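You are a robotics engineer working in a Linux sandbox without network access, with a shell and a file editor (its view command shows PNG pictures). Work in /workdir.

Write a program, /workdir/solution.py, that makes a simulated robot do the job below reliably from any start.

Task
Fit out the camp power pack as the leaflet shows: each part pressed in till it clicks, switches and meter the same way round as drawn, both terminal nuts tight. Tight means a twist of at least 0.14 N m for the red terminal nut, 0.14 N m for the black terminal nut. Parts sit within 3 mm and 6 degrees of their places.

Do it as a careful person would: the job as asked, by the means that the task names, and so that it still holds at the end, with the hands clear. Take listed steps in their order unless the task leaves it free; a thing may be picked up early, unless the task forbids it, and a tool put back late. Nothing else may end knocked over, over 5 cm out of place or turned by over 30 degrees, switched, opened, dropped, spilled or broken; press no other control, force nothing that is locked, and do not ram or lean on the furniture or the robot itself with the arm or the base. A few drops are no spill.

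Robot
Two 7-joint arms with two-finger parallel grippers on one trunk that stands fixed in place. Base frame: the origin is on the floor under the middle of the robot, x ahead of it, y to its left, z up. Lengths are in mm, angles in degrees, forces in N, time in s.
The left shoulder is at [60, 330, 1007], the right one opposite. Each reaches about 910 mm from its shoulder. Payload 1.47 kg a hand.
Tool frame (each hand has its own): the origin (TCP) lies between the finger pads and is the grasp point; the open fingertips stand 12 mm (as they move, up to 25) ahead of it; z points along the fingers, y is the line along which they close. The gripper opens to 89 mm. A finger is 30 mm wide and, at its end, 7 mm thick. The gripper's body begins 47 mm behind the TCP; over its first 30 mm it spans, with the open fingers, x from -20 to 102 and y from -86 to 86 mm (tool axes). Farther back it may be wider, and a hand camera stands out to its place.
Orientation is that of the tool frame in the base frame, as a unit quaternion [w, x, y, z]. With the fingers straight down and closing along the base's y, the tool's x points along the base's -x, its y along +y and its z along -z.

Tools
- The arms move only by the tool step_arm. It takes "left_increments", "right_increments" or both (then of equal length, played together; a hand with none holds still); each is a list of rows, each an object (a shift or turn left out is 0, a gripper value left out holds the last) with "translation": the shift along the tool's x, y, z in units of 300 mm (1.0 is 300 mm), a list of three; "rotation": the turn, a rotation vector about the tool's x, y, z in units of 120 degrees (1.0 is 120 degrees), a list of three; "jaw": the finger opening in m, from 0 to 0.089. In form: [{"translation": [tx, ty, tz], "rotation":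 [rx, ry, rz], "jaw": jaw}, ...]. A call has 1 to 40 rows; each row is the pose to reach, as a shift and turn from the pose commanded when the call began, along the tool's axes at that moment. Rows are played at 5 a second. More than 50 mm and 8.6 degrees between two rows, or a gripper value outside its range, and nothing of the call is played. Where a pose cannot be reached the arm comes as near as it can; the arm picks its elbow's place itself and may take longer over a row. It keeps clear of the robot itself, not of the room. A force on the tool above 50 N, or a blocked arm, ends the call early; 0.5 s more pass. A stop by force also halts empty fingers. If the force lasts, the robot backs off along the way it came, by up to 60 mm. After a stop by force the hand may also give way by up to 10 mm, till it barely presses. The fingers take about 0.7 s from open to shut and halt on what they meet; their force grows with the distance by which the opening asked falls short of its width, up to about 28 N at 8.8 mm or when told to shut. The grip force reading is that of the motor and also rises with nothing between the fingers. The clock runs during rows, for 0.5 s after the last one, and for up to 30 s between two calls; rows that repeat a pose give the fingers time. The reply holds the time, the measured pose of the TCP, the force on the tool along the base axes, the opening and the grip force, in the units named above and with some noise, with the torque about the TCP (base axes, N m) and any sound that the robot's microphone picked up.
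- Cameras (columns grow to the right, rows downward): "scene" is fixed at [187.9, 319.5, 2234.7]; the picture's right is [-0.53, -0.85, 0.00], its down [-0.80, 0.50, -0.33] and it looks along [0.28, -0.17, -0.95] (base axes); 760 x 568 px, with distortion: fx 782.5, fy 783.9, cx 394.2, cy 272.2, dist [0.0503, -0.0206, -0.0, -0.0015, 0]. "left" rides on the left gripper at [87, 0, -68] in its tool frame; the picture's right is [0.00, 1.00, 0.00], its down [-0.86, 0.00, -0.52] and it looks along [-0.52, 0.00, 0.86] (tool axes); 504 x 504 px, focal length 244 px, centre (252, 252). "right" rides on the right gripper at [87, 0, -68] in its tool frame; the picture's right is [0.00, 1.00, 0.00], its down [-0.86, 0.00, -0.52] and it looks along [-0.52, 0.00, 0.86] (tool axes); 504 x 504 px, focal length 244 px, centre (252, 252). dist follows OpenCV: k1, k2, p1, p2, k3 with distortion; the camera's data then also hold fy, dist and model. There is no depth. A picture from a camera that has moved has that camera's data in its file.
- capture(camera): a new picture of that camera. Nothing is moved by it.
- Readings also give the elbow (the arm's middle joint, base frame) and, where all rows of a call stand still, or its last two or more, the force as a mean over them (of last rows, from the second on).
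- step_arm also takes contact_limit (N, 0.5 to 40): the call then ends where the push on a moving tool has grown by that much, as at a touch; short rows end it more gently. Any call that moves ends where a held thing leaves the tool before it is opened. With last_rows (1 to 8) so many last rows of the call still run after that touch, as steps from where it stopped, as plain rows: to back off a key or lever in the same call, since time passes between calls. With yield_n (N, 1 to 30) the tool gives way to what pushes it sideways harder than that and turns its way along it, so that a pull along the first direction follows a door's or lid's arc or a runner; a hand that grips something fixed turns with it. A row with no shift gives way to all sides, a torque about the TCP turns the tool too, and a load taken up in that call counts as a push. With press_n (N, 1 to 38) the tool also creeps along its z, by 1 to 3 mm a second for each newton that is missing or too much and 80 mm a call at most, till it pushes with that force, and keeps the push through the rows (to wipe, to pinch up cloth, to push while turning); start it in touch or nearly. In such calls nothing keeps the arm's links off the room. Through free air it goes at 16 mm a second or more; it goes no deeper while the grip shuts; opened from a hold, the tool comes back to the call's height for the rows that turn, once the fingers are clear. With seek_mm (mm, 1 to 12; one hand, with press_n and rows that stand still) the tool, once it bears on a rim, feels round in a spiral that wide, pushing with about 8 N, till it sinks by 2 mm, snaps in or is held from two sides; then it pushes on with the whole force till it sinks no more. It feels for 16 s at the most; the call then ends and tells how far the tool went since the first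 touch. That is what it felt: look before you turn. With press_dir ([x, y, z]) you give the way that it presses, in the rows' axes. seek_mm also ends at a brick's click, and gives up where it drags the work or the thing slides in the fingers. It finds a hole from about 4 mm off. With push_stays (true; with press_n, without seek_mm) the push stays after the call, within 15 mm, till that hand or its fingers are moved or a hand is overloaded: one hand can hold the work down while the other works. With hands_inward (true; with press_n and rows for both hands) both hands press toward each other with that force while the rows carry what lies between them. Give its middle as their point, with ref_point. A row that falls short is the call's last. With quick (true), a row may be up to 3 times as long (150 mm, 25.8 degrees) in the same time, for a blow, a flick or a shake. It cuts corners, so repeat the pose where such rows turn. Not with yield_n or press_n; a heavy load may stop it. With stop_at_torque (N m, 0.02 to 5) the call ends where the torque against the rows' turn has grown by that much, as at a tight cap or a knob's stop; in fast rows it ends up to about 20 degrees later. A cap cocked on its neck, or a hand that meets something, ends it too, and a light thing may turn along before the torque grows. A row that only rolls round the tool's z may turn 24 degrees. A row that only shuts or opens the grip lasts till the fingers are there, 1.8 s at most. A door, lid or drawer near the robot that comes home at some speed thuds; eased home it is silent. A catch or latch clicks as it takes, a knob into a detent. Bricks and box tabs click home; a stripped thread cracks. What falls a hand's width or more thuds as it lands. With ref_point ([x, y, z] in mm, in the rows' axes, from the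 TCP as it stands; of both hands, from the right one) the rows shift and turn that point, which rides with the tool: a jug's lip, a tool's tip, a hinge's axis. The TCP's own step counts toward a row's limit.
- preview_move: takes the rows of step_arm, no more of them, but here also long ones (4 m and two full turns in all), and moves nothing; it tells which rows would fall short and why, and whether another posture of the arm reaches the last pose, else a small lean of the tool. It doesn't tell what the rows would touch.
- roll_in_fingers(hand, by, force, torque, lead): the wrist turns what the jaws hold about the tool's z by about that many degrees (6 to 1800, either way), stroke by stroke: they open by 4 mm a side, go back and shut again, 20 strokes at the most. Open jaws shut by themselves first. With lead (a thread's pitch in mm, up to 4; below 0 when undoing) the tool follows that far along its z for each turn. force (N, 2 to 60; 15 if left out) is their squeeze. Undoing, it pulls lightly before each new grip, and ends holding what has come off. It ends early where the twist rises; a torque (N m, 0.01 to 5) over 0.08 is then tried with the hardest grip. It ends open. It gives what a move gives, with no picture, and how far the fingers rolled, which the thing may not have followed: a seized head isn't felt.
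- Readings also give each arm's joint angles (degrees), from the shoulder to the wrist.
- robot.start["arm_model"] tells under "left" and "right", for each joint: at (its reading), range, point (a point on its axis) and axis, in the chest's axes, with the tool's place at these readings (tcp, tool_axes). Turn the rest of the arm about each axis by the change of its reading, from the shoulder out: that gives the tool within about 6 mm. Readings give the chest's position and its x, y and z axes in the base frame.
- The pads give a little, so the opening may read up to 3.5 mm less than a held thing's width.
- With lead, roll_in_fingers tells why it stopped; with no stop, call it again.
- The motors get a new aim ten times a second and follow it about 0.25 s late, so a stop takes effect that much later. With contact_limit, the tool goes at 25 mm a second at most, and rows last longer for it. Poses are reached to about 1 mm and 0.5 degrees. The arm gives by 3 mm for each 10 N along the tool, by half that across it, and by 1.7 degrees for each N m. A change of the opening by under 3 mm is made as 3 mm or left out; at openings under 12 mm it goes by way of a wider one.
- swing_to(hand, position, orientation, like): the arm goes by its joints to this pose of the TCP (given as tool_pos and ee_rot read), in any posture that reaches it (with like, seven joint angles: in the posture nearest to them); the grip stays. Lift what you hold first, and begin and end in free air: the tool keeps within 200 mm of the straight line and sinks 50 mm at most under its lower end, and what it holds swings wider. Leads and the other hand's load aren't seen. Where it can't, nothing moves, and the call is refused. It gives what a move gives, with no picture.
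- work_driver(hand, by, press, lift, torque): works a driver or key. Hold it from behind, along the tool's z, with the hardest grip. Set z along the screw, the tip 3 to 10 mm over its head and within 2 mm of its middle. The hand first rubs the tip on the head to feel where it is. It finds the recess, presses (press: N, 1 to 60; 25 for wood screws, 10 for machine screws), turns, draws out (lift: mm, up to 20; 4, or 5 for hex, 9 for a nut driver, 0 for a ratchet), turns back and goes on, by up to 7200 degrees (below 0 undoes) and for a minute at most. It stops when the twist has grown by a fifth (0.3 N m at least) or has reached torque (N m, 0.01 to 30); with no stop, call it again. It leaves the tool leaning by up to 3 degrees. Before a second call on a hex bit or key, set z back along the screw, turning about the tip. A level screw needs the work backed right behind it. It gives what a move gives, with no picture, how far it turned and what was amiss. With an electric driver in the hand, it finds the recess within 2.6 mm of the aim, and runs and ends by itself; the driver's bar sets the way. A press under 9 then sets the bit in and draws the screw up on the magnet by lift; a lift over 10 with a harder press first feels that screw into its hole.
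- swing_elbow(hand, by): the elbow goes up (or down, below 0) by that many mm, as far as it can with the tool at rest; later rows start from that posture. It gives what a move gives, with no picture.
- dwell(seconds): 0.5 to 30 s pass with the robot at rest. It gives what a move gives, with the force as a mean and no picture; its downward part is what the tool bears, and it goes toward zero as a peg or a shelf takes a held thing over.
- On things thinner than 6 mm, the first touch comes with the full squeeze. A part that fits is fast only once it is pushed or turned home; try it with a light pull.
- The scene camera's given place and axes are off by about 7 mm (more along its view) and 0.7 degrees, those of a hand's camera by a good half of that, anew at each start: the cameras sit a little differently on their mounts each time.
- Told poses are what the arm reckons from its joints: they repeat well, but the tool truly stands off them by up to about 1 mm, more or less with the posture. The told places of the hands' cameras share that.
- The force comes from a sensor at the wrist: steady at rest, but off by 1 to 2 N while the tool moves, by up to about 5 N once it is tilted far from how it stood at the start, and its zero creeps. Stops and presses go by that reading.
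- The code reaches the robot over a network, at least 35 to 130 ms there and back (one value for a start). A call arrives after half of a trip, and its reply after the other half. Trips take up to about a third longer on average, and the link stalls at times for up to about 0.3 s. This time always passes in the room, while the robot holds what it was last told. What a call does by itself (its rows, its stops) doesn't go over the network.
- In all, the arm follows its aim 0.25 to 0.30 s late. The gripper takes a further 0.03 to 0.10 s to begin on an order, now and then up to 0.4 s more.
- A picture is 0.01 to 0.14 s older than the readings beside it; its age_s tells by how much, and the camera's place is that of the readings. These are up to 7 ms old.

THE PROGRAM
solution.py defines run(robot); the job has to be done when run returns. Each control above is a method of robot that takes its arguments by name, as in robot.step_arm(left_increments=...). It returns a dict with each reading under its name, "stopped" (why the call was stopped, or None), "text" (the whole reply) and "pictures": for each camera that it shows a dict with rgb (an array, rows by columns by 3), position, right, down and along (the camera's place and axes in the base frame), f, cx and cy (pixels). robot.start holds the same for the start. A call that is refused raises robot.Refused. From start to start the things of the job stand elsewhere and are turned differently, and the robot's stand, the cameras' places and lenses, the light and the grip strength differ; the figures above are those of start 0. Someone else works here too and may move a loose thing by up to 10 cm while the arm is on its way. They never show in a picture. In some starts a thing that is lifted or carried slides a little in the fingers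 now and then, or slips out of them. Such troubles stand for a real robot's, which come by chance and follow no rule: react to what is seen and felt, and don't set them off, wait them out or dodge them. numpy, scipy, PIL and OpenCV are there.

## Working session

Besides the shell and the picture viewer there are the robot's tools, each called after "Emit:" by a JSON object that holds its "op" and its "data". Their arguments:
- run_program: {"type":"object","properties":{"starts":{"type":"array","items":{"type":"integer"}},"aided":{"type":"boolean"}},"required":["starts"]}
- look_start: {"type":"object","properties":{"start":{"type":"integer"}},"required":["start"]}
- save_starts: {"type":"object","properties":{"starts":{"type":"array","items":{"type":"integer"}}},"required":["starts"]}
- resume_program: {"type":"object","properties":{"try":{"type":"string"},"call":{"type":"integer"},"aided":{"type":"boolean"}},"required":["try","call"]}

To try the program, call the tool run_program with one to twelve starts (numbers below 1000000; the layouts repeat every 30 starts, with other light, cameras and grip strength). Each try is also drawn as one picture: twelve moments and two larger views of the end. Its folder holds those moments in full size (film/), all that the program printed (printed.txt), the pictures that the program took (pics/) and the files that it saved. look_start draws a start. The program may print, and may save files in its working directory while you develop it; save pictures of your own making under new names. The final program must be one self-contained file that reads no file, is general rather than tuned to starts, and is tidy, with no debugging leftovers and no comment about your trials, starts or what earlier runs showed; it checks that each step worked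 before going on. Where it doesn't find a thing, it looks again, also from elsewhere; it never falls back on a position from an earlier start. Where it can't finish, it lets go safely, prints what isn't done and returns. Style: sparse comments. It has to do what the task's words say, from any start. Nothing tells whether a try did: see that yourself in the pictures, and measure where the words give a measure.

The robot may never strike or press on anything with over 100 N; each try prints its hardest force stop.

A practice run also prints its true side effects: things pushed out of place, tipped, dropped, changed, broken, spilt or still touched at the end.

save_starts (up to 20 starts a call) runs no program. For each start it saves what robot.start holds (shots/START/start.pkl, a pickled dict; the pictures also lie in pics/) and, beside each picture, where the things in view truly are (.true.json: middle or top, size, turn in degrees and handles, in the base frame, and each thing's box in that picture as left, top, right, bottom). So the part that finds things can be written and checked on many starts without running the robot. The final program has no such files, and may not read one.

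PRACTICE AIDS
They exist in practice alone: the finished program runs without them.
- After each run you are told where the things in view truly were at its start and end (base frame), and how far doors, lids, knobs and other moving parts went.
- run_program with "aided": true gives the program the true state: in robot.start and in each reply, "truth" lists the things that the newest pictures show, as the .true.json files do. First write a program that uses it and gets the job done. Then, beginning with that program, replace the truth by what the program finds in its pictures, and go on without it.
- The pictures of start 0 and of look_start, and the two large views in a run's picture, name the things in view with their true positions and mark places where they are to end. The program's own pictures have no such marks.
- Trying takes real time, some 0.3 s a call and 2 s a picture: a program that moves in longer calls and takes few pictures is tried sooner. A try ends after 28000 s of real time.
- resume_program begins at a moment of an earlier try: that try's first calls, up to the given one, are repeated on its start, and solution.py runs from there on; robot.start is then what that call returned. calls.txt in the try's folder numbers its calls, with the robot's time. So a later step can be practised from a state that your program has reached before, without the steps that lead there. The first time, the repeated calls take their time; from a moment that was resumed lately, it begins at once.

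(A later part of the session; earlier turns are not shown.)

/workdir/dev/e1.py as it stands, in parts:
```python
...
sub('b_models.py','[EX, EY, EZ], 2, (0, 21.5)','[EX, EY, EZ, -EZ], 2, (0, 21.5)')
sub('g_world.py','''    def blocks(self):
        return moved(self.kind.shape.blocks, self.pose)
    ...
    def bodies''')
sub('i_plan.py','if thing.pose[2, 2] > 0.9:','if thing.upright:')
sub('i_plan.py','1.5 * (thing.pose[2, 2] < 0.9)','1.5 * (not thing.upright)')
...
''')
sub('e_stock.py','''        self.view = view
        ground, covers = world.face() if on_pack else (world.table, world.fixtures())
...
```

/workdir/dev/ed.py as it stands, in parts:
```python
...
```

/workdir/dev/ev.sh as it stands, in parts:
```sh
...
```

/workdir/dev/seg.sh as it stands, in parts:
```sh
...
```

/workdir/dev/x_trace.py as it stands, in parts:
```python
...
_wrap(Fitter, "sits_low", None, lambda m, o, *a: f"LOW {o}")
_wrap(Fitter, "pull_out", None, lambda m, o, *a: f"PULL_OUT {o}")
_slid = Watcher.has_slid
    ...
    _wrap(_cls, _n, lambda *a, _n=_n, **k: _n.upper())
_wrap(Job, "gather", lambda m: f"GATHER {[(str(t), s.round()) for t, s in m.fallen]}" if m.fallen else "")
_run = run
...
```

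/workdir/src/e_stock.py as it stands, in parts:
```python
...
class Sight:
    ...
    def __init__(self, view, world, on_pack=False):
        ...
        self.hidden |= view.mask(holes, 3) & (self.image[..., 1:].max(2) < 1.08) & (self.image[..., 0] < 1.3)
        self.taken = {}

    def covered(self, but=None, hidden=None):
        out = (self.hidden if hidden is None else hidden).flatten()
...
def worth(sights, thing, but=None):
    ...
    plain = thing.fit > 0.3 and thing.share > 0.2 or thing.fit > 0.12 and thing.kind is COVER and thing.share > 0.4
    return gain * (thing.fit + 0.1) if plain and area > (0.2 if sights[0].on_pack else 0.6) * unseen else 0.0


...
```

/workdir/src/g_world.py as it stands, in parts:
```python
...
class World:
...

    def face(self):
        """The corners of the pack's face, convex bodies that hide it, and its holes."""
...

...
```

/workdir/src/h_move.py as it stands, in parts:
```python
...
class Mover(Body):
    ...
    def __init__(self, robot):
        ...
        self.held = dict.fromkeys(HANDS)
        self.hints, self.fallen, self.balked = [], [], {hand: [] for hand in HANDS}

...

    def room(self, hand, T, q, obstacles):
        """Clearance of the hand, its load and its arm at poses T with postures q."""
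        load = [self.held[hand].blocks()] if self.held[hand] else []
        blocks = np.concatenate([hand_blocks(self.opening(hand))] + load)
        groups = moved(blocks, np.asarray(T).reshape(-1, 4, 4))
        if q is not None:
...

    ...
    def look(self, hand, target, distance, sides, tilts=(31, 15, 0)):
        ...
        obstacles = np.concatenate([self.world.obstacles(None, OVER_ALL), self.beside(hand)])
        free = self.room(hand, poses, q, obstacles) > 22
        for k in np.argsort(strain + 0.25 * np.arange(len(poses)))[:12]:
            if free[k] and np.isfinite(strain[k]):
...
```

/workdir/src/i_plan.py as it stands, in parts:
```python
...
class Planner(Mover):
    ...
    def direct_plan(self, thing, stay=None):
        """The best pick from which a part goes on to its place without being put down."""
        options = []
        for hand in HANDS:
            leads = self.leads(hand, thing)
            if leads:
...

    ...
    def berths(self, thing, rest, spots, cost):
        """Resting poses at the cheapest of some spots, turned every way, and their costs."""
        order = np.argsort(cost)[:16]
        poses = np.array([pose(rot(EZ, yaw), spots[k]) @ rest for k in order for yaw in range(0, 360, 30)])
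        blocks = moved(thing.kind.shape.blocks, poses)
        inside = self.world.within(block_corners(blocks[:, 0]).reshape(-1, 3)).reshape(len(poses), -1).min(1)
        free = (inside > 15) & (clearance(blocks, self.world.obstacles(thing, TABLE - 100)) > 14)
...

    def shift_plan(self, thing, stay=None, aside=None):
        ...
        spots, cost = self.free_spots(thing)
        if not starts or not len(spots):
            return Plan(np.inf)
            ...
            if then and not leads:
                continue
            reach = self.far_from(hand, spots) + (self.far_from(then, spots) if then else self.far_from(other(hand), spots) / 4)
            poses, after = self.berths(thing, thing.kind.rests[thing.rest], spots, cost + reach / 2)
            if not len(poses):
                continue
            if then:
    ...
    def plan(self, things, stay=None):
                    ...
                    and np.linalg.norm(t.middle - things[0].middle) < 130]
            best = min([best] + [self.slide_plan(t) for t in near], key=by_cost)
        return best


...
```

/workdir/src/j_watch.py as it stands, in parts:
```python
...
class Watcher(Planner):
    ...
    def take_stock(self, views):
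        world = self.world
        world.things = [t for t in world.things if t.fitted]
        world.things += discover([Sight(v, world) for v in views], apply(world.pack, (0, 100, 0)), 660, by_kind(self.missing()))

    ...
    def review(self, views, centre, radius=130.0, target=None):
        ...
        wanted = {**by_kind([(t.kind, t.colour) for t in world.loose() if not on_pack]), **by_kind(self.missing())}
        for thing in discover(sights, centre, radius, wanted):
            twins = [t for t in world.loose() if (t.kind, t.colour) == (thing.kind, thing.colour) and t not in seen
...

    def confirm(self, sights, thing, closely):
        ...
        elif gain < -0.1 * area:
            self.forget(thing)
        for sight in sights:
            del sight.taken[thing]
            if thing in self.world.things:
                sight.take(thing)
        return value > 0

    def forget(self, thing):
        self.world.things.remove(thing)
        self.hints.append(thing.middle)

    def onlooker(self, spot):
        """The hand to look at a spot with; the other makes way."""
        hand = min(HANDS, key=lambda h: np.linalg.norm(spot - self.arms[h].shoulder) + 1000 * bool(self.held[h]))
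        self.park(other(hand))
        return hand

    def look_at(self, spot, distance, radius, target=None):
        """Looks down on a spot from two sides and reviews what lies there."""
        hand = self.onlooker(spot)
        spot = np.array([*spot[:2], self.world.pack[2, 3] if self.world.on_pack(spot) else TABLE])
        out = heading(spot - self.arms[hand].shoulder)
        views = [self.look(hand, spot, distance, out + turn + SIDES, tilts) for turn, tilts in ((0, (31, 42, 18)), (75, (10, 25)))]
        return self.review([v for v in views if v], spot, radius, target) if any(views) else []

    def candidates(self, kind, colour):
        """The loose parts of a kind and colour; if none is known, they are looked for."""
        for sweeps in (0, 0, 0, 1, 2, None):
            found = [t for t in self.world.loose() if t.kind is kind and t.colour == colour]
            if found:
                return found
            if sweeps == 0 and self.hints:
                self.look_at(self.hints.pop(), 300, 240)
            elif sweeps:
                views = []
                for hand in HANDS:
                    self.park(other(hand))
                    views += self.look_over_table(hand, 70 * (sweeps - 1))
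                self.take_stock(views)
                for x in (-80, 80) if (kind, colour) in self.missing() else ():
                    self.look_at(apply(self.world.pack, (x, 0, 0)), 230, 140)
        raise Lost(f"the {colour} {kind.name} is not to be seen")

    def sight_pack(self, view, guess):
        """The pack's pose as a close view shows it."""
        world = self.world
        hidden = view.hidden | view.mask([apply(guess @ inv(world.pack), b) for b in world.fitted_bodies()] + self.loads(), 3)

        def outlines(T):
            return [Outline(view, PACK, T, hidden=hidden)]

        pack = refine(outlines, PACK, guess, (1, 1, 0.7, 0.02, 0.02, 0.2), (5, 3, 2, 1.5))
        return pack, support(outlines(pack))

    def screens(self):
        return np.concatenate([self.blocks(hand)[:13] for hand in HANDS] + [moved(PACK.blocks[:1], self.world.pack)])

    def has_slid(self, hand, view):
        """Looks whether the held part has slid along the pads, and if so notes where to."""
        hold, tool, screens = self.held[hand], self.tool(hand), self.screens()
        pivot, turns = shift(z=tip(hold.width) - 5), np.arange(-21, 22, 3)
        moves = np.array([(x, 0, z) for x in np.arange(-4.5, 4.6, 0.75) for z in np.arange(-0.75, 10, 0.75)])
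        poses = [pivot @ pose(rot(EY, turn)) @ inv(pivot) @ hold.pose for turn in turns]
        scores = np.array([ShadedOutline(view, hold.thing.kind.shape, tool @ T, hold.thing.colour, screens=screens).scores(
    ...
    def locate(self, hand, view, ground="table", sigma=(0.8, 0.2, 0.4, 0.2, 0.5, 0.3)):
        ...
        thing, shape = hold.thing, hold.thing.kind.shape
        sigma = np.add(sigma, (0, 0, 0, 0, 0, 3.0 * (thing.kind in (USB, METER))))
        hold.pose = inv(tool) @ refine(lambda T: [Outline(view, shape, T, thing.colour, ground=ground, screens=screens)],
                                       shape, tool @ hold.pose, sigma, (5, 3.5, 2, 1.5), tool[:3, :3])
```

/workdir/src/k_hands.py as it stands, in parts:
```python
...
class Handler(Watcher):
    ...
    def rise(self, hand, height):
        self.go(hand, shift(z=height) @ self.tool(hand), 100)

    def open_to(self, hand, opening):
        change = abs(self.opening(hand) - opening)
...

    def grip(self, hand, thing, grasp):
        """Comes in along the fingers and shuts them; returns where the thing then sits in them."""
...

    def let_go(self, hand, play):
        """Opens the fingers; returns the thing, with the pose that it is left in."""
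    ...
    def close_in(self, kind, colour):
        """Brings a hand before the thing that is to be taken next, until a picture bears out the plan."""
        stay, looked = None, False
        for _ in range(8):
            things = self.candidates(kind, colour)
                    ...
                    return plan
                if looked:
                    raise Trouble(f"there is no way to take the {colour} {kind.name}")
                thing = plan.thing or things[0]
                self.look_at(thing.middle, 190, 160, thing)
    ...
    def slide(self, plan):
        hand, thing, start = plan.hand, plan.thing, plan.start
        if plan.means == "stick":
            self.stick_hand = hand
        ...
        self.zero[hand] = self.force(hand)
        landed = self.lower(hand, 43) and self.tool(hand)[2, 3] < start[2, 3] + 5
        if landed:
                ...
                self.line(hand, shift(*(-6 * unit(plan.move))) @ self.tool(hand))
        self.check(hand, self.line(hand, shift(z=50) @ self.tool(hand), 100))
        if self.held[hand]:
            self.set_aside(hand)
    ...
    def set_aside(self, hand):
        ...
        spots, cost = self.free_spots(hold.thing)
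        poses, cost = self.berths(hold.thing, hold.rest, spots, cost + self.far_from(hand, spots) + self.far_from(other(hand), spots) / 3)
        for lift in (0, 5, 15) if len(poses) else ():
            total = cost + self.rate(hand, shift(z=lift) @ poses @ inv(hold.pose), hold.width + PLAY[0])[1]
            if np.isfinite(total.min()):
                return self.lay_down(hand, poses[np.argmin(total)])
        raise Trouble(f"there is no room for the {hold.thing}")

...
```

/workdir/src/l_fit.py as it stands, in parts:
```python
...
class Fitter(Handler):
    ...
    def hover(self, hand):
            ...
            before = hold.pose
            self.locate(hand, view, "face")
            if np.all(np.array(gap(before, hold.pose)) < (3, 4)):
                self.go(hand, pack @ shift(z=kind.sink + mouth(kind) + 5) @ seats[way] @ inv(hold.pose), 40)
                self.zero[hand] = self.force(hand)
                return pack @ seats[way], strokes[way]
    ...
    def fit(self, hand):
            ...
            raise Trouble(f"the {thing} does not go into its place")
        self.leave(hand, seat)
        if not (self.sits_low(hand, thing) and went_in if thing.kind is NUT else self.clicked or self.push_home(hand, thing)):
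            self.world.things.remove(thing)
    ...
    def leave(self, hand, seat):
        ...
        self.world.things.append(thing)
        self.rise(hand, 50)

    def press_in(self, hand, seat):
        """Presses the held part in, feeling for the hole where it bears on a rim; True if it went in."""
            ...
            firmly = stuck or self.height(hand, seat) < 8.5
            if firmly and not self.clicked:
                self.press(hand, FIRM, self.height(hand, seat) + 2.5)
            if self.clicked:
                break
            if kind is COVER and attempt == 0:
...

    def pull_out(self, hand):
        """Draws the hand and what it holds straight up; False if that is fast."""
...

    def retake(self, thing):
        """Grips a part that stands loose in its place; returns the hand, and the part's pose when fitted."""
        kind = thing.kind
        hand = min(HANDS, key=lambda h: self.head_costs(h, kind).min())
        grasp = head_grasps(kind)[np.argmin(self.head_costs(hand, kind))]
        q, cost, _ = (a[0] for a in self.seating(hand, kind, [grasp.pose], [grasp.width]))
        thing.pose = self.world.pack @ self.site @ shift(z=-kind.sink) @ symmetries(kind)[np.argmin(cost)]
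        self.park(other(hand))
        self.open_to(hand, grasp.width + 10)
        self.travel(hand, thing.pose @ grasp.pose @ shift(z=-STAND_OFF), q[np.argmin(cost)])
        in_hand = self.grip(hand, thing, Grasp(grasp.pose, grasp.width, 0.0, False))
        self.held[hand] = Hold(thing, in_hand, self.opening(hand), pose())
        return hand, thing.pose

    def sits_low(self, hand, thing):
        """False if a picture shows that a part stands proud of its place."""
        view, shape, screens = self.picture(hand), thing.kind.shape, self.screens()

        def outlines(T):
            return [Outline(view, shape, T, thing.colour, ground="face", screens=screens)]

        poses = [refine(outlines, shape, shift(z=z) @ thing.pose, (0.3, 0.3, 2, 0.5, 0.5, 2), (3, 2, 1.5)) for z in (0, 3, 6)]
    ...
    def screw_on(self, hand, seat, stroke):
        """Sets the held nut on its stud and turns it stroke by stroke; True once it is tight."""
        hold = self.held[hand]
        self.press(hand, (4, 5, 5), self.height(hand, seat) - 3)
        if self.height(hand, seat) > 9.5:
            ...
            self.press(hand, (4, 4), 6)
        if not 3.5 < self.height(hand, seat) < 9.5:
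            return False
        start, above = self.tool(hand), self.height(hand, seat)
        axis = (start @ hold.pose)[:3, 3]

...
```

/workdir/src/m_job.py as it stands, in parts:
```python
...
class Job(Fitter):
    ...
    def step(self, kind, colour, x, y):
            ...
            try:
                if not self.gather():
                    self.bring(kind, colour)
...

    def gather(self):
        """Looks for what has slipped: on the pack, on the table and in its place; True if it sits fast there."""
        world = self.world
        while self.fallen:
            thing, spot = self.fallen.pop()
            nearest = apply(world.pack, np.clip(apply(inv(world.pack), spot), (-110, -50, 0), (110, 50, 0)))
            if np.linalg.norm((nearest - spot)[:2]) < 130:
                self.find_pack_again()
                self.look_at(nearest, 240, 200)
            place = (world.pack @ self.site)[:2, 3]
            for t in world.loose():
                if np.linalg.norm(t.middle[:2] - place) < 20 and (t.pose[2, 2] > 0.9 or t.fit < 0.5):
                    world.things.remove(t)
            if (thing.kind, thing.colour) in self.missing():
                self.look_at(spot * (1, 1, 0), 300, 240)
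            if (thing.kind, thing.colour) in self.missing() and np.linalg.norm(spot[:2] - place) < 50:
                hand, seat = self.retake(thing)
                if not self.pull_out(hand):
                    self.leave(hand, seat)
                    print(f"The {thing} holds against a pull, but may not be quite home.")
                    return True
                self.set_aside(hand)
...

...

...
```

View /tmp/o.png

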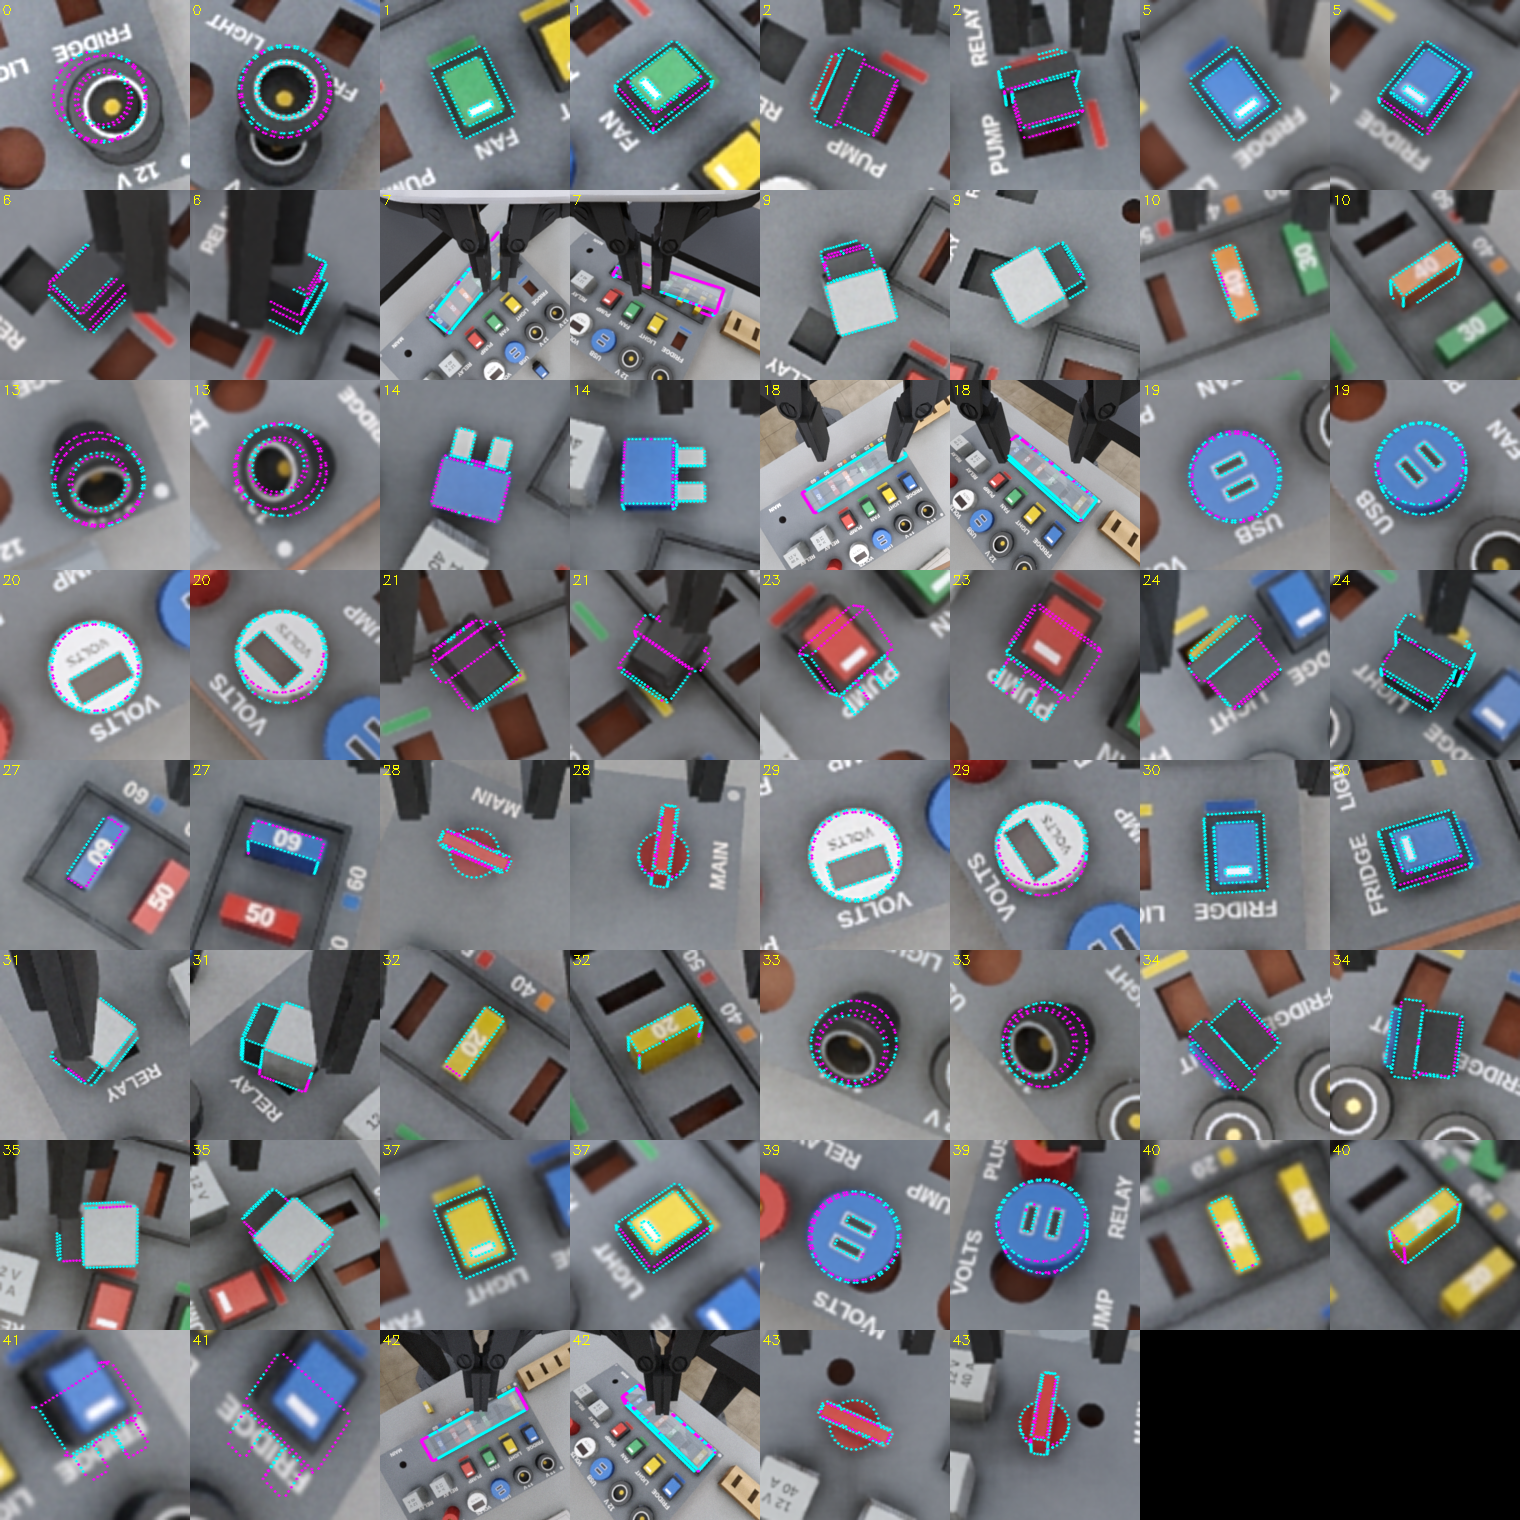

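```bash
cd /workdir/dev; sed -n '/^def clearance/,/^def /p' ../src/a_geom.py | head -30; cat > e2.py <<'EOF'
from ed import *
sub('e_stock.py','''        self.taken = {}

    def covered''','''        self.taken, self.fitted = {}, [t.blocks() for t in world.things if t.fitted and on_pack]

    def covered''')
sub('e_stock.py','''    return gain * (thing.fit + 0.1) if plain and area > (0.2 if sights[0].on_pack else 0.6) * unseen else 0.0
''','''    if thing.kind is not COVER and any(clearance(thing.blocks()[None], other)[0] < -4 for other in sights[0].fitted):
        return 0.0
    return gain * (thing.fit + 0.1) if plain and area > (0.2 if sights[0].on_pack else 0.6) * unseen else 0.0
''')
sub('j_watch.py','for thing in discover(sights, centre, radius, wanted):','for thing in sorted(discover(sights, centre, radius, wanted), key=lambda t: -t.fit):')
EOF
PYTHONPATH=. python e2.py; export OMP_NUM_THREADS=1 OPENBLAS_NUM_THREADS=1; python t_drops.py drops.pkl 0,13,21,23,33,41,7,4,36 | sed 's/array//g' | cut -c1-220
```

```text
def clearance(groups, obstacles, far=60.0):
    """Lower bound of the distance from each group of blocks (N, K, 5, 3) to the obstacles."""
    out = np.full(len(groups), far)
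    radius = np.linalg.norm(groups[:, :, 4], axis=-1)
    local = np.einsum("mij,nkmj->nkmi", obstacles[:, :3], groups[:, :, None, 3] - obstacles[:, 3])
    outside = np.linalg.norm(np.maximum(np.abs(local) - obstacles[:, 4], 0), axis=-1)
    n, k, m = np.nonzero(outside - radius[..., None] < far)
    a, b = groups[n, k], obstacles[m]
    R = a[:, :3] @ b[:, :3].transpose(0, 2, 1)
    size, ha, hb = np.abs(R), a[:, 4, :, None], b[:, None, 4]
    t = a[:, :3] @ (b[:, 3] - a[:, 3])[..., None]
    by_a = np.abs(t) - ha - (size * hb).sum(2, keepdims=True)
    by_b = np.abs((t * R).sum(1, keepdims=True)) - hb - (size * ha).sum(1, keepdims=True)
    i, j = [1, 2, 0], [2, 0, 1]
    by_edges = (np.abs(t[:, j] * R[:, i] - t[:, i] * R[:, j]) - ha[:, i] * size[:, j] - ha[:, j] * size[:, i]
                - hb[..., i] * size[..., j] - hb[..., j] * size[..., i])
    by_edges = np.where(size < 0.999, by_edges / np.sqrt(np.maximum(1 - R ** 2, 1e-6)), -np.inf)
    np.minimum.at(out, n, np.maximum(np.maximum(by_a.max((1, 2)), by_b.max((1, 2))), by_edges.max((1, 2))))
    return out


# ---------------------------------------------------------------- shapes

class Solid:
    """A convex solid lofted through rings of points; a single ring is a flat mark."""

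    def __init__(self, rings, colour, smooth=False):
        rings = np.asarray(rings, float)
        self.colour, self.flat, self.round = colour, len(rings) == 1, smooth
        if self.flat:
0 lighter outlet [(([-126.,   58.,   27.]), 0)] -> ['black lighter outlet fit 0.64 sh 0.72 tilt 0 at [-125.   59.   29.]'] 0.8s
13 lighter outlet [] -> ['black lighter outlet fit 0.37 sh 0.47 tilt 7 at [-131.   75.    9.]'] 0.7s
21 switch [(([-78., -26.,  18.]), 166)] -> ['yellow switch fit 0.32 sh 0.78 tilt 77 at [-77. -26.   7.]'] 1.0s
23 fuse [] -> [] 4.6s
33 lighter outlet [(([-80.,  72.,  10.]), 36)] -> ['black lighter outlet fit 0.42 sh 0.59 tilt 180 at [-79.  75.  15.]'] 0.7s
41 fuse [(([ -7., -62.,   2.]), 1)] -> ['red fuse fit 0.50 sh 0.71 tilt 2 at [ -8. -61.  13.]'] 8.7s
7 cover [] -> ['clear cover fit 0.74 sh 0.74 tilt 7 at [-60. -68.   7.]'] 13.4s
4 nut [] -> [] 0.4s
36 nut [] -> [] 0.2s
```

```bash
cd /workdir/dev; cat > e3.py <<'EOF'
from ed import *
# looks with the fingers out of the way
sub('h_move.py','''    def room(self, hand, T, q, obstacles):
        """Clearance of the hand, its load and its arm at poses T with postures q."""
        load = [self.held[hand].blocks()] if self.held[hand] else []
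        blocks = np.concatenate([hand_blocks(self.opening(hand))] + load)
''','''    def room(self, hand, T, q, obstacles, opening=None):
        """Clearance of the hand, its load and its arm at poses T with postures q."""
        load = [self.held[hand].blocks()] if self.held[hand] else []
        blocks = np.concatenate([hand_blocks(opening or self.opening(hand))] + load)
''')
sub('h_move.py','''        free = self.room(hand, poses, q, obstacles) > 22
''','''        free = self.room(hand, poses, q, obstacles, WIDE_OPEN) > 22
''')
sub('h_move.py','''                    continue
                return self.picture(hand)
''','''                    continue
                if not self.held[hand] and self.opening(hand) < 70:
                    self.jaws(hand, WIDE_OPEN)
                return self.picture(hand)
''')
sub('h_move.py','''        self.hints, self.fallen, self.balked = [], [], {hand: [] for hand in HANDS}''',
'''        self.hints, self.fallen, self.mislaid, self.balked = [], [], [], {hand: [] for hand in HANDS}''')
between('j_watch.py','    def look_at(','    def sight_pack(','''    def look_at(self, spot, distance, radius, target=None):
        """Looks down on a spot from two or three sides and reviews what lies there."""
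        hand, on_pack = self.onlooker(spot), self.world.on_pack(spot)
        spot = np.array([*spot[:2], self.world.pack[2, 3] if on_pack else TABLE])
        out = heading(spot - self.arms[hand].shoulder)
        ways = ((0, (31, 42, 18)), (75, (10, 25)), (-75, (10, 25)))[:2 + on_pack]
        views = [self.look(hand, spot, distance, out + turn + SIDES, tilts) for turn, tilts in ways]
        return self.review([v for v in views if v], spot, radius, target) if any(views) else []

    def search(self, kind, colour):
        """Looks for a part that is not accounted for: where things have gone from, on the pack and over the table."""
        def wanted():
            return (kind, colour) in self.missing()

        del self.hints[:-3]
        while self.hints and wanted():
            self.look_at(self.hints.pop(), 300, 240)
        for turn in (0, 70):
            if wanted():
                views = []
                for hand in HANDS:
                    self.park(other(hand))
                    views += self.look_over_table(hand, turn)
                self.take_stock(views)
            for x in (-80, 80):
                if wanted():
                    self.look_at(apply(self.world.pack, (x, 0, 0)), 230 - turn / 2, 140)

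    def candidates(self, kind, colour):
        """The loose parts of a kind and colour, those on the pack first; if none is known, they are looked for."""
        for again in (False, True):
            if again:
                self.search(kind, colour)
            found = [t for t in self.world.loose() if t.kind is kind and t.colour == colour]
            if found:
                return [t for t in found if self.world.on_pack(t.middle)] or found
        raise Lost(f"the {colour} {kind.name} is not to be seen")

''')
sub('j_watch.py','world.things = [t for t in world.things if t.fitted]','world.things = [t for t in world.things if t.fitted or world.on_pack(t.middle)]')
sub('j_watch.py','''        hold, tool, screens = self.held[hand], self.tool(hand), self.screens()
        pivot,''','''        hold, tool, screens = self.held[hand], self.tool(hand), self.screens()
        if hold.thing.kind is COVER:
            return False
        pivot,''')
sub('j_watch.py','''        sigma = np.add(sigma, (0, 0, 0, 0, 0, 3.0 * (thing.kind in (USB, METER))))
''','')
s=open('/workdir/src/j_watch.py').read()
open('/workdir/src/j_watch.py','w').write(s+'''
    def read_marks(self, hand, view):
        """Corrects how far a round part is turned in the fingers, by the straight marks on its top."""
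        hold, turns = self.held[hand], np.arange(-30, 30.1, 0.5)
        P = square((0, 0, hold.thing.kind.shape.hi[2]), 60, 0.25)
        inside, sharpness = ramp(np.linalg.norm(P[..., :2], axis=2), 15.5, 13.5), []
        for turn in turns:
            top = view.read(view.project(apply(self.tool(hand) @ hold.pose @ pose(rot(EZ, turn)), P))).mean(2)
            sharpness.append(sum(((slope * inside).sum(1 - axis) ** 2).sum() for axis, slope in enumerate(np.gradient(top))))
        if max(sharpness) > 2.5 * min(sharpness):
            hold.pose = hold.pose @ pose(rot(EZ, turns[np.argmax(sharpness)]))
''')
# planning
sub('i_plan.py','''        options = []
        for hand in HANDS:
            leads''','''        options = []
        for hand in () if self.world.in_doubt(thing) else HANDS:
            leads''')
sub('g_world.py','''    def face(self):''','''    def in_doubt(self, thing):
        """True for a thing on the pack whose pose the pictures do not quite bear out."""
        return self.on_pack(thing.middle) and thing.fit < 0.55

    def face(self):''')
sub('i_plan.py','''            best = min([best] + [self.slide_plan(t) for t in near], key=by_cost)
''','''            strays = [t for t in self.world.loose() if t not in things and self.world.on_pack(t.middle)]
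            best = min([best] + [self.slide_plan(t) for t in near if t not in strays]
                       + [self.shift_plan(t, stay, self.world.pack[:3, 3]) for t in strays], key=by_cost)
''')
# hands
sub('k_hands.py','''        self.go(hand, shift(z=height) @ self.tool(hand), 100)

''','''        self.check(hand, self.line(hand, shift(z=height) @ self.tool(hand), 100))

    def pull_out(self, hand):
        """Draws the hand and what it holds straight up; False if that is fast."""
        self.unload(hand)
        fast = self.feel(hand, shift(z=35) @ self.tool(hand), 12.0)
        self.unload(hand)
        return not fast

''')
between('l_fit.py','    def pull_out(','    def retake(','')
between('k_hands.py','    def grip(','    def let_go(','''    def grip(self, hand, thing, grasp, slack=0.0):
        """Comes in along the fingers and shuts them; returns where the thing then sits in them."""
        goal, self.zero[hand] = thing.pose @ grasp.pose, self.force(hand)
        opening, snug, fault = self.opening(hand), grasp.snug and not slack, None
        self.go(hand, goal @ shift(z=-45), 100)
        if self.feel(hand, goal, 5.0) and gap(self.tool(hand), goal)[0] > 2.5 + slack:
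            fault = "met something on their way to"
        else:
            miss = (inv(self.tool(hand)) @ goal)[:3, 3] * (1, 0, 1)
            self.jaws(hand, grasp.width - 12 if snug else 0)
            if (grasp.width - 3.5 if snug else 5) < self.opening(hand) < grasp.width + 3.5 + slack:
                return shift(*miss) @ inv(grasp.pose)
            self.jaws(hand, opening)
        self.line(hand, goal @ shift(z=-STAND_OFF), 100)
        self.balked[hand].append(goal)
        raise Trouble(f"the fingers {fault or 'did not close as expected on'} the {thing}")

''')
sub('k_hands.py','''        stay, looked = None, False
''','''        stay, looked, searched = None, False, False
''')
sub('k_hands.py','''                if looked:
                    raise Trouble(f"there is no way to take the {colour} {kind.name}")
''','''                if looked and (searched or not self.missing()):
                    raise Trouble(f"there is no way to take the {colour} {kind.name}")
                if looked:
                    self.search(*self.missing()[-1])
                    searched = True
                    continue
''')
sub('k_hands.py','''        hand, thing, start = plan.hand, plan.thing, plan.start
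''','''        hand, thing, start, origin = plan.hand, plan.thing, plan.start, plan.thing.middle
''')
sub('k_hands.py','self.lower(hand, 43) and','self.lower(hand, 52) and')
sub('k_hands.py','''        self.check(hand, self.line(hand, shift(z=50) @ self.tool(hand), 100))
''','''        self.rise(hand, 50)
''')
sub('k_hands.py','''            self.forget(thing)

    def take(self, plan):
        hand, thing = plan.hand, plan.thing
        in_hand = self.grip(hand, thing, plan.grasp)
        self.world.things.remove(thing)
        self.held[hand] = Hold(thing, in_hand, plan.grasp.width if plan.grasp.snug else self.opening(hand),
                               thing.kind.rests[thing.rest])
        self.rise(hand, 45)
''','''            self.forget(thing)
        if np.linalg.norm(thing.middle - origin) < 15:
            self.balked[hand].append(start)

    def take(self, plan):
        hand, thing, on_pack = plan.hand, plan.thing, self.world.on_pack(plan.thing.middle)
        in_hand = self.grip(hand, thing, plan.grasp, 9.0 * self.world.in_doubt(thing))
        self.world.things.remove(thing)
        self.held[hand] = Hold(thing, in_hand, plan.grasp.width if plan.grasp.snug and not on_pack else self.opening(hand),
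                               thing.kind.rests[thing.rest])
        if on_pack and not self.pull_out(hand):
            self.balked[hand].append(plan.pose)
            raise Trouble(f"the {thing} does not come off the pack")
        self.rise(hand, 10 if on_pack else 45)
''')
sub('k_hands.py','''        poses, cost = self.berths(hold.thing, hold.rest, spots, cost + self.far_from(hand, spots) + self.far_from(other(hand), spots) / 3)
        for lift in (0, 5, 15) if len(poses) else ():
            total = cost + self.rate(hand, shift(z=lift) @ poses @ inv(hold.pose), hold.width + PLAY[0])[1]
            if np.isfinite(total.min()):
                return self.lay_down(hand, poses[np.argmin(total)])
''','''        cost = cost + self.far_from(hand, spots) + self.far_from(other(hand), spots) / 3
        R = tool_axes(0) @ hold.pose[:3, :3]
        P = hold.thing.kind.shape.points @ R.T
        for rest, lift in itertools.product((hold.rest, pose(R, -np.r_[P.mean(0)[:2], P[:, 2].min()])), (0, 5, 15)):
            poses, total = self.berths(hold.thing, rest, spots, cost)
            total = total + self.rate(hand, shift(z=lift) @ poses @ inv(hold.pose), hold.width + PLAY[0])[1]
            if np.isfinite(total).any():
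                return self.lay_down(hand, poses[np.argmin(total)])
''')
sub('i_plan.py','''        order = np.argsort(cost)[:16]
        poses =''','''        order = np.argsort(cost)[:16]
        if not len(order):
            return np.zeros((0, 4, 4)), cost
        poses =''')
sub('i_plan.py','if not starts or not len(spots):','if not starts:')
# fitting
sub('l_fit.py','''            self.locate(hand, view, "face")
''','''            self.locate(hand, view, "face")
            if kind in (USB, METER):
                self.read_marks(hand, view)
''')
between('l_fit.py','''        self.leave(hand, seat)
        if not (self.sits_low''','    def press_in(','''        self.secure(hand, seat, went_in)

    def secure(self, hand, seat, tight, fast=False):
        """Lets go of a part that stands in its place, and sees that it is home."""
        self.unload(hand)
        thing = self.let_go(hand, 9)
        thing.pose = seat
        self.fallen.append((thing, seat[:3, 3]))
        self.rise(hand, 50)
        if thing.kind is NUT:
            home = tight and self.sits_low(hand, thing)
        else:
            home = self.clicked or self.push_home(hand, thing) or fast and self.sits_low(hand, thing)
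        if not home:
            raise Trouble(f"the {thing} is not home")
        self.fallen.pop()
        thing.fitted = True
        self.world.things.append(thing)

    def square_up(self, hand, seat):
        """Turns a round part that stands in its hole the way it is drawn."""
        self.unload(hand)
        self.read_marks(hand, self.picture(hand))
        T = self.tool(hand) @ self.held[hand].pose
        turn = wrap(heading(seat[:3, 0]) - heading(T[:3, 0]))
        if 1 < abs(turn) < 20:
            self.check(hand, self.line(hand, T @ pose(rot(EZ, turn)) @ inv(self.held[hand].pose), hold=1))

''')
sub('l_fit.py','''            if firmly and not self.clicked:
''','''            if firmly and not self.clicked:
                if kind in (USB, METER):
                    self.square_up(hand, seat)
''')
between('l_fit.py','    def retake(','    def sits_low(','''    def retake(self, thing):
        """Grips a part that stands in its place and lays it aside; if it is fast, finishes it off and returns True."""
        kind = thing.kind
        hand = min(HANDS, key=lambda h: self.head_costs(h, kind).min())
        grasp = head_grasps(kind)[np.argmin(self.head_costs(hand, kind))]
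        q, cost, strokes = (a[0] for a in self.seating(hand, kind, [grasp.pose], [grasp.width]))
        way = np.argmin(cost)
        thing.pose = seat = self.world.pack @ self.site @ shift(z=-kind.sink) @ symmetries(kind)[way]
        self.park(other(hand))
        self.park(hand)
        self.open_to(hand, grasp.width + 10)
        self.travel(hand, seat @ grasp.pose @ shift(z=-STAND_OFF), q[way])
        in_hand = self.grip(hand, thing, Grasp(grasp.pose, grasp.width, 0.0, False))
        self.held[hand], self.clicked = Hold(thing, in_hand, self.opening(hand), pose()), False
        if self.pull_out(hand):
            self.set_aside(hand)
            return False
        self.secure(hand, seat, kind is NUT and self.tighten(hand, seat, strokes[way]), fast=True)
        return True

''')
sub('l_fit.py','''        """Sets the held nut on its stud and turns it stroke by stroke; True once it is tight."""
        hold = self.held[hand]
''','''        """Sets the held nut on its stud and tightens it; True once it is tight."""
''')
sub('l_fit.py','''        if not 3.5 < self.height(hand, seat) < 9.5:
            return False
        start, above = self.tool(hand), self.height(hand, seat)
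''','''        return 3.5 < self.height(hand, seat) < 9.5 and self.tighten(hand, seat, stroke)

    def tighten(self, hand, seat, stroke):
        """Turns the held nut stroke by stroke; True once it is tight."""
        hold, start, above = self.held[hand], self.tool(hand), max(self.height(hand, seat), 0)
''')
between('m_job.py','    def gather(','    def free_key(','''    def gather(self):
        """Looks for what has slipped: on the pack, in its place and on the table; True if it ends up fitted."""
        world = self.world
        while self.fallen:
            thing, spot = self.fallen.pop()
            self.mislaid.append((thing.kind, thing.colour))
            nearest = apply(world.pack, np.clip(apply(inv(world.pack), spot), (-110, -50, 0), (110, 50, 0)))
            if np.linalg.norm((nearest - spot)[:2]) < 130:
                self.find_pack_again()
                self.look_at(nearest, 240, 200)
            place = (world.pack @ self.site)[:2, 3]
            there = [t for t in world.loose() if t.kind is thing.kind
                     and np.linalg.norm(t.middle[:2] - place) < (20 if world.in_doubt(t) else 6 * t.upright)]
            world.things = [t for t in world.things if t not in there]
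            if not there and self.mislaid[-1] in self.missing():
                self.look_at(spot * (1, 1, 0), 300, 240)
            if self.mislaid[-1] in self.missing() and (there or np.linalg.norm(spot[:2] - place) < 40) and self.retake(thing):
                return True
        while self.mislaid:
            self.search(*self.mislaid.pop())
        return False

    def bring(self, kind, colour):
        if any(self.held.values()):
            raise Trouble("a hand is not free")
        if kind is COVER:
            self.free_key()
        hand = self.fetch(kind, colour)
        if self.held[hand].rest[2, 2] < 0.9:
            self.hand_over(hand)
            hand = other(hand)
        self.fit(hand)

''')
EOF
PYTHONPATH=. python e3.py; grep -n "^def tool_axes" -A6 ../src/*.py; grep -n "^def ramp" -A3 ../src/*.py; grep -n "WIDE_OPEN =" ../src/*.py; ./ev.sh 029_start33 | awk '/^STEP 1 /{f=1} /^STEP 2 /{f=0} f' | grep -vE "^(LOOK_AT|CONFIRM |PRESSED)" | cut -c1-130 | head -50
```

```text
../src/a_geom.py:91:def tool_axes(side, tilt=0.0):
../src/a_geom.py-92-    """Fingers down, the camera toward the heading `side`; a positive tilt raises the camera."""
../src/a_geom.py-93-    return rot(EZ, side) @ np.diag([1.0, -1.0, -1.0]) @ rot(EY, tilt)
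../src/a_geom.py-94-
../src/a_geom.py-95-
../src/a_geom.py-96-def corners(lo, hi):
../src/a_geom.py-97-    return np.array(list(itertools.product(*zip(lo, hi))), float)
../src/a_geom.py:50:def ramp(x, zero, one):
../src/a_geom.py-51-    return np.clip((x - zero) / (one - zero), 0, 1)
../src/a_geom.py-52-
../src/a_geom.py-53-
../src/d_arm.py:6:WIDE_OPEN = 88.0
STEP 1 black nut call 137 t=288
PLAN 2.0 black nut right at [743. -380. 749.] lean 6 w28 o42 snug=True to None
CONFIRM* black nut True fit 0.80 moved [0.6 0.1] 1.9
PACK 0.85 [0.5 0.2 0.1] [-0. -0. 0.]
LOCATE 0 [0.4 -0. 0.2] [0. 0. 0.]
FAULT face [71. 84. 109.]
TROUBLE in fit: the black nut slipped out of the fingers
RECOVER
GATHER [('black nut', array([638., -72., 933.]))]
FIND_PACK_AGAIN
PACK 0.86 [0.2 0.4 -0.3] [-0. 0. -0.]
PACK 0.86 [0.3 0.4 -0.2] [-0. -0. -0.]
DISCOVER 1 ['black nut [628. -240.] 0.87']
PLAN 4.3 black nut right at [628. -240. 754.] lean 0 w28 o42 snug=True to None
CONFIRM* black nut True fit 0.69 moved [0.1 -1.6] 0.4
LOCATE 0 [-0.6 -0.1 -0.] [0. -0.1 -0.]
LOCATE 0 [0.5 -1.1 1.6] [0. -0. -0.]
TROUBLE in hand_over: the fingers met something on their way to the black nut
RECOVER
SET_ASIDE
LAY_DOWN
LOCATE 0 [-0.1 0. -0.] [-0. -0. -0.]
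CONFIRM* black nut True fit 0.73 moved [-0.3 -2.6] 0.3
PLAN 4.1 black nut right at [428. -322. 754.] lean 0 w28 o42 snug=True to None
CONFIRM* black nut True fit 0.75 moved [0.4 0.] 0.1
LOCATE 0 [-0.8 -0.2 -0.1] [-0. -0.1 -0.]
LOCATE 0 [0.4 -1.1 0.9] [-0. -0. 0.]
LOCATE 0 [-0.6 0.2 -0.2] [-0. -0. 0.]
LOCATE 0 [0. -0.6 0.1] [-0. -0. -0.]
TROUBLE in hand_over: the fingers met something on their way to the black nut
RECOVER
SET_ASIDE
LAY_DOWN
LOCATE 0 [0.5 0. 0.1] [0. -0. -0.]
CONFIRM* black nut True fit 0.77 moved [0.9 -2.] 0.3
PLAN 4.1 black nut right at [431. -322. 754.] lean 0 w28 o42 snug=True to None
CONFIRM* black nut True fit 0.75 moved [0.1 -0.3] 0.5
LOCATE 0 [-1.5 -0.1 -0.3] [0. 0.1 0.]
LOCATE 0 [0.3 -0.9 0.4] [-0. -0. -0.]
TROUBLE in hand_over: the fingers met something on their way to the black nut
RECOVER
SET_ASIDE
LAY_DOWN
LOCATE 0 [0.3 0.1 0.] [-0. -0. 0.]
CONFIRM* black nut True fit 0.75 moved [-0.4 0.4] 0.8
PLAN 3.6 black nut left at [396. 0. 754.] lean 0 w28 o42 snug=True to None
CONFIRM* black nut True fit 0.67 moved [0.9 0.8] 1.2
LOCATE 0 [0.3 -0. 0.2] [-0. -0.1 0.]
LOCATE 0 [0.2 0.6 1.6] [-0. -0. 0.]
PACK 0.82 [0.4 -0.2 0.] [-0. -0. -0.1]
```

```bash
cd /workdir/dev; cat > e4.py <<'EOF'
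from ed import *
sub('m_job.py','if not self.gather():','if not self.gather(kind):')
sub('m_job.py','def gather(self):','def gather(self, kind):')
sub('m_job.py','''            there = [t for t in world.loose() if t.kind is thing.kind
''','''            there = [t for t in world.loose() if t.kind is kind
''')
sub('m_job.py','''            if self.mislaid[-1] in self.missing() and (there or np.linalg.norm(spot[:2] - place) < 40) and self.retake(thing):
''','''            in_place = thing.kind is kind and (there or np.linalg.norm(spot[:2] - place) < 40)
            if in_place and self.mislaid[-1] in self.missing() and self.retake(thing):
''')
sub('/workdir/dev/x_trace.py','lambda m: f"GATHER','lambda m, k: f"GATHER')
sub('/workdir/dev/x_trace.py','_wrap(Fitter, "pull_out"','_wrap(Handler, "pull_out"')
EOF
PYTHONPATH=. python e4.py; ./seg.sh 029_start33 1 "^HAND_OVER" 22 170; cat ../src/d_arm.py | sed -n 1,45p
```

```text
HAND_OVER
184 [363] r p=[621.8 -233.8 899.1] f=[0.4 -0.1 0.2] o=28.1/28.0 
185 [366] swing r p=[600.4 184.0 898.6] f=[-0.1 -0.6 0.0] o=28.1/28.0 
186 [368] l p=[250.2 610.3 1060.5] f=[-0.2 0.2 -0.6] o=39.6/0.1 
187 [370] swing l p=[613.1 274.6 959.0] f=[0.2 -0.7 -0.5] o=39.6/0.1 
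189 picture #31 right
191 picture #32 left
LOCATE 0 [-0.6 -0.1 -0. ] [ 0. -0.1 -0. ]
LOCATE 0 [ 0.5 -1.1 1.6] [ 0. -0. -0.]
192 [373] l p=[610.7 254.5 937.5] f=[-0.1 -0.5 0.0] o=39.6/0.1 
193 [376] l c5.0 p=[611.7 224.8 910.8] f=[0.5 0.1 0.4] o=39.6/0.0 TOUCH 
194 [377] l p=[609.6 277.9 957.4] f=[-0.2 -1.2 -0.1] o=39.6/0.0 
TROUBLE in hand_over: the fingers met something on their way to the black nut
RECOVER
195 [379] swing l p=[249.7 610.4 1060.1] f=[-0.3 -0.1 -0.9] o=39.6/0.0 
SET_ASIDE
LAY_DOWN
196 [382] swing r p=[419.1 -322.7 871.4] f=[0.2 -0.3 0.1] o=28.1/27.7 
197 [383] r p=[419.0 -321.9 826.7] f=[0.4 -0.2 0.2] o=28.1/28.2 
199 picture #33 right
LOCATE 0 [-0.1 0. -0. ] [-0. -0. -0.]
200 [387] r c4.0 p=[419.0 -321.6 776.6] f=[0.2 -0.4 1.0] o=27.6/27.7 TOUCH 


# ---------------------------------------------------------------- the arms

LENS = pose(np.column_stack([EY, (-0.857, 0, -0.515), (-0.515, 0, 0.857)]), (87, 0, -68))
WIDE_OPEN = 88.0
JOINT_STIFFNESS = np.array([1500.0, 1500, 1000, 1000, 1000, 800, 800])


def other(hand):
    return HANDS[hand == "left"]


def tip(opening):
    """How far the fingertips stand ahead of the TCP."""
    return 12.0 + 55.0 * (np.sqrt(1 - ((opening / 2 - 8.2) / 55.0) ** 2) - 0.752)


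@functools.lru_cache(maxsize=256)
def hand_blocks(opening, sweep=0.0):
    """The hand in its tool frame, drawn out backward by `sweep`; the pads and their backs come first."""
    h, t = opening / 2, tip(opening)
    finger = [((-15, h, t - 37), (15, h + 7, t)), ((-9, h + 7, t - 37), (9, h + 13.5, t - 9)),
              ((-14, h, t - 72), (14, h + 20, t - 37)), ((-8, h + 20, t - 100), (8, h + 34, t - 45)),
              ((-7, h + 34, t - 100), (7, min(h + 53, 87), t - 57))]
    body = [((-21, -53, -70), (29, 53, -47)), ((-28, -53, -95), (32, 53, -70)), ((-38, -54, -175), (38, 54, -95)),
            ((-55, -17, -119), (-25, 17, -81)), ((72, -18, -99), (111, 18, -63)), ((36, -8, -127), (85, 8, -86)),
            ((-42, -42, -290), (42, 42, -175))]
    flip = np.array([1, -1, 1])
    out = np.array([block(lo * f, hi * f) for lo, hi in np.array(finger) for f in (1, flip)] + [block(*b) for b in body])
    out[:, 3:, 2] += (-sweep / 2, sweep / 2)
    return out


def beams(a, b, radius):
    """Blocks round the lines from points a to points b."""
    x = unit(b - a)
    y = unit(np.cross(x, (0.02, 0.03, 1.0)))
    half = np.full(a.shape, float(radius))
    half[:, 0] = np.linalg.norm(b - a, axis=1) / 2 + 0.8 * radius
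    return np.stack([x, y, np.cross(x, y), (a + b) / 2, half], 1)


class Arm:
    """Kinematics of one arm, for many postures at once."""
```

```bash
cd /workdir/dev; ./ev.sh 029_start36 | awk '/^STEP 7 /{f=1} /^STEP 8 /{f=0} f' | grep -E "^(PLAN|CONFIRM\*|TROUBLE in (fetch|take))" | uniq | cut -c1-110 | sed -n 2,44p;  ./seg.sh 029_start36 7 "^SLIDE" 14 150
```

```text
CONFIRM* yellow switch True fit 0.75 moved [-0.7 -0.5] 1.5
CONFIRM* yellow switch True fit 0.74 moved [-0. -0.5] 0.3
PLAN 2.7 yellow switch left at [542. 492. 751.] lean 0 w26 o40 snug=True to None
CONFIRM* yellow switch True fit 0.74 moved [-0.1 -0.2] 0.3
PLAN 20.2 yellow switch right at [518. 50. 837.] lean 11 w30 o44 snug=True to [416. -319. 749.]
CONFIRM* yellow switch True fit 0.63 moved [1.9 -8.] 7.2
CONFIRM* yellow switch True fit 0.63 moved [0.1 0.2] 0.3
PLAN 2.7 clear cover left at [530. 228. 752.] lean 46 w42 o56 snug=True to None
PLAN 6.7 clear cover right at [530. 228. 752.] lean 10 w42 o56 snug=True to [600. -595. 740.]
PLAN 14.9 yellow switch right SLIDE push [410. -306. 751.] by [28. -28. -0.]
CONFIRM* yellow switch True fit 0.60 moved [-0.3 -0.6] 0.3
PLAN 2.7 clear cover left at [530. 228. 752.] lean 46 w42 o56 snug=True to None
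PLAN 6.7 clear cover right at [530. 228. 752.] lean 10 w42 o56 snug=True to [600. -595. 740.]
PLAN 14.9 yellow switch right SLIDE push [410. -307. 751.] by [28. -28. -0.]
CONFIRM* yellow switch True fit 0.60 moved [5.7 -0.6] 177.3
PLAN 2.7 clear cover left at [530. 228. 752.] lean 46 w42 o56 snug=True to None
PLAN 6.7 clear cover right at [530. 228. 752.] lean 10 w42 o56 snug=True to [600. -595. 740.]
PLAN 14.2 yellow switch right SLIDE push [434. -332. 751.] by [-0. -40. 0.]
CONFIRM* yellow switch True fit 0.66 moved [0.3 0.4] 0.5
PLAN 2.7 clear cover left at [530. 228. 752.] lean 46 w42 o56 snug=True to None
PLAN 6.7 clear cover right at [530. 228. 752.] lean 10 w42 o56 snug=True to [600. -595. 740.]
PLAN 14.2 yellow switch right SLIDE push [435. -331. 751.] by [-0. -40. 0.]
CONFIRM* yellow switch True fit 0.59 moved [5. -5.] 0.7
PLAN 2.7 clear cover left at [530. 228. 752.] lean 46 w42 o56 snug=True to None
PLAN 6.7 clear cover right at [530. 228. 752.] lean 10 w42 o56 snug=True to [600. -595. 740.]
PLAN 14.2 yellow switch right SLIDE push [439. -368. 751.] by [-0. -40. 0.]
CONFIRM* yellow switch True fit 0.62 moved [-0.2 0.5] 0.6
PLAN 2.7 clear cover left at [530. 228. 752.] lean 46 w42 o56 snug=True to None
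PLAN 6.7 clear cover right at [530. 228. 752.] lean 10 w42 o56 snug=True to [600. -595. 740.]
PLAN 14.2 yellow switch right SLIDE push [439. -368. 751.] by [-0. -40. 0.]
CONFIRM* yellow switch True fit 0.55 moved [4.3 -5.4] 0.2
PLAN 2.7 clear cover left at [530. 228. 752.] lean 46 w42 o56 snug=True to None
PLAN 6.7 clear cover right at [530. 228. 752.] lean 10 w42 o56 snug=True to [600. -595. 740.]
PLAN 14.2 yellow switch right SLIDE push [443. -405. 751.] by [11. 39. -0.]
CONFIRM* yellow switch True fit 0.56 moved [-0. 0.7] 0.6
PLAN 2.7 clear cover left at [530. 228. 752.] lean 46 w42 o56 snug=True to None
PLAN 6.7 clear cover right at [530. 228. 752.] lean 10 w42 o56 snug=True to [600. -595. 740.]
PLAN 14.2 yellow switch right SLIDE push [443. -404. 751.] by [11. 39. -0.]
CONFIRM* yellow switch True fit 0.54 moved [-2.3 8.9] 20.9
PLAN 2.7 clear cover left at [530. 228. 752.] lean 46 w42 o56 snug=True to None
PLAN 6.7 clear cover right at [530. 228. 752.] lean 10 w42 o56 snug=True to [600. -595. 740.]
PLAN 14.2 yellow switch right SLIDE push [446. -370. 751.] by [-0. -40. 0.]
CONFIRM* yellow switch True fit 0.60 moved [-0.2 0.2] 0.3
SLIDE
546 [950] r p=[408.8 -311.5 835.4] f=[0.5 0.5 -0.3] o=0.0/22.6 
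547 [956] swing r p=[385.2 -281.8 835.1] f=[1.0 0.3 -0.3] o=0.0/22.2 
548 [956] r p=[385.5 -282.5 803.2] f=[0.9 0.5 -0.3] o=0.0/22.1 
549 [959] r c4.0 p=[385.0 -282.5 764.4] f=[0.8 0.8 -0.3] o=0.0/22.7 TOUCH 
550 [960] r p=[385.6 -282.3 766.4] f=[0.9 0.4 -0.3] o=0.0/23.0 
551 [962] r c10.0 p=[413.3 -311.4 766.4] f=[0.9 0.3 -0.8] o=0.0/23.1 
552 [963] r p=[409.3 -307.2 766.1] f=[1.0 0.5 -0.4] o=0.0/22.6 
553 [964] r p=[409.2 -306.8 816.4] f=[0.8 0.2 0.0] o=0.0/22.3 
LOOK_AT
554 [966] r p=[409.5 -306.3 857.7] f=[0.8 0.4 -0.4] o=0.0/22.4 
555 [971] swing r p=[406.2 -358.7 856.6] f=[1.1 0.4 -0.1] o=0.0/22.5 
557 picture #71 right
558 [974] swing r p=[432.8 -324.1 863.1] f=[0.7 0.2 -0.7] o=0.0/22.3 
```

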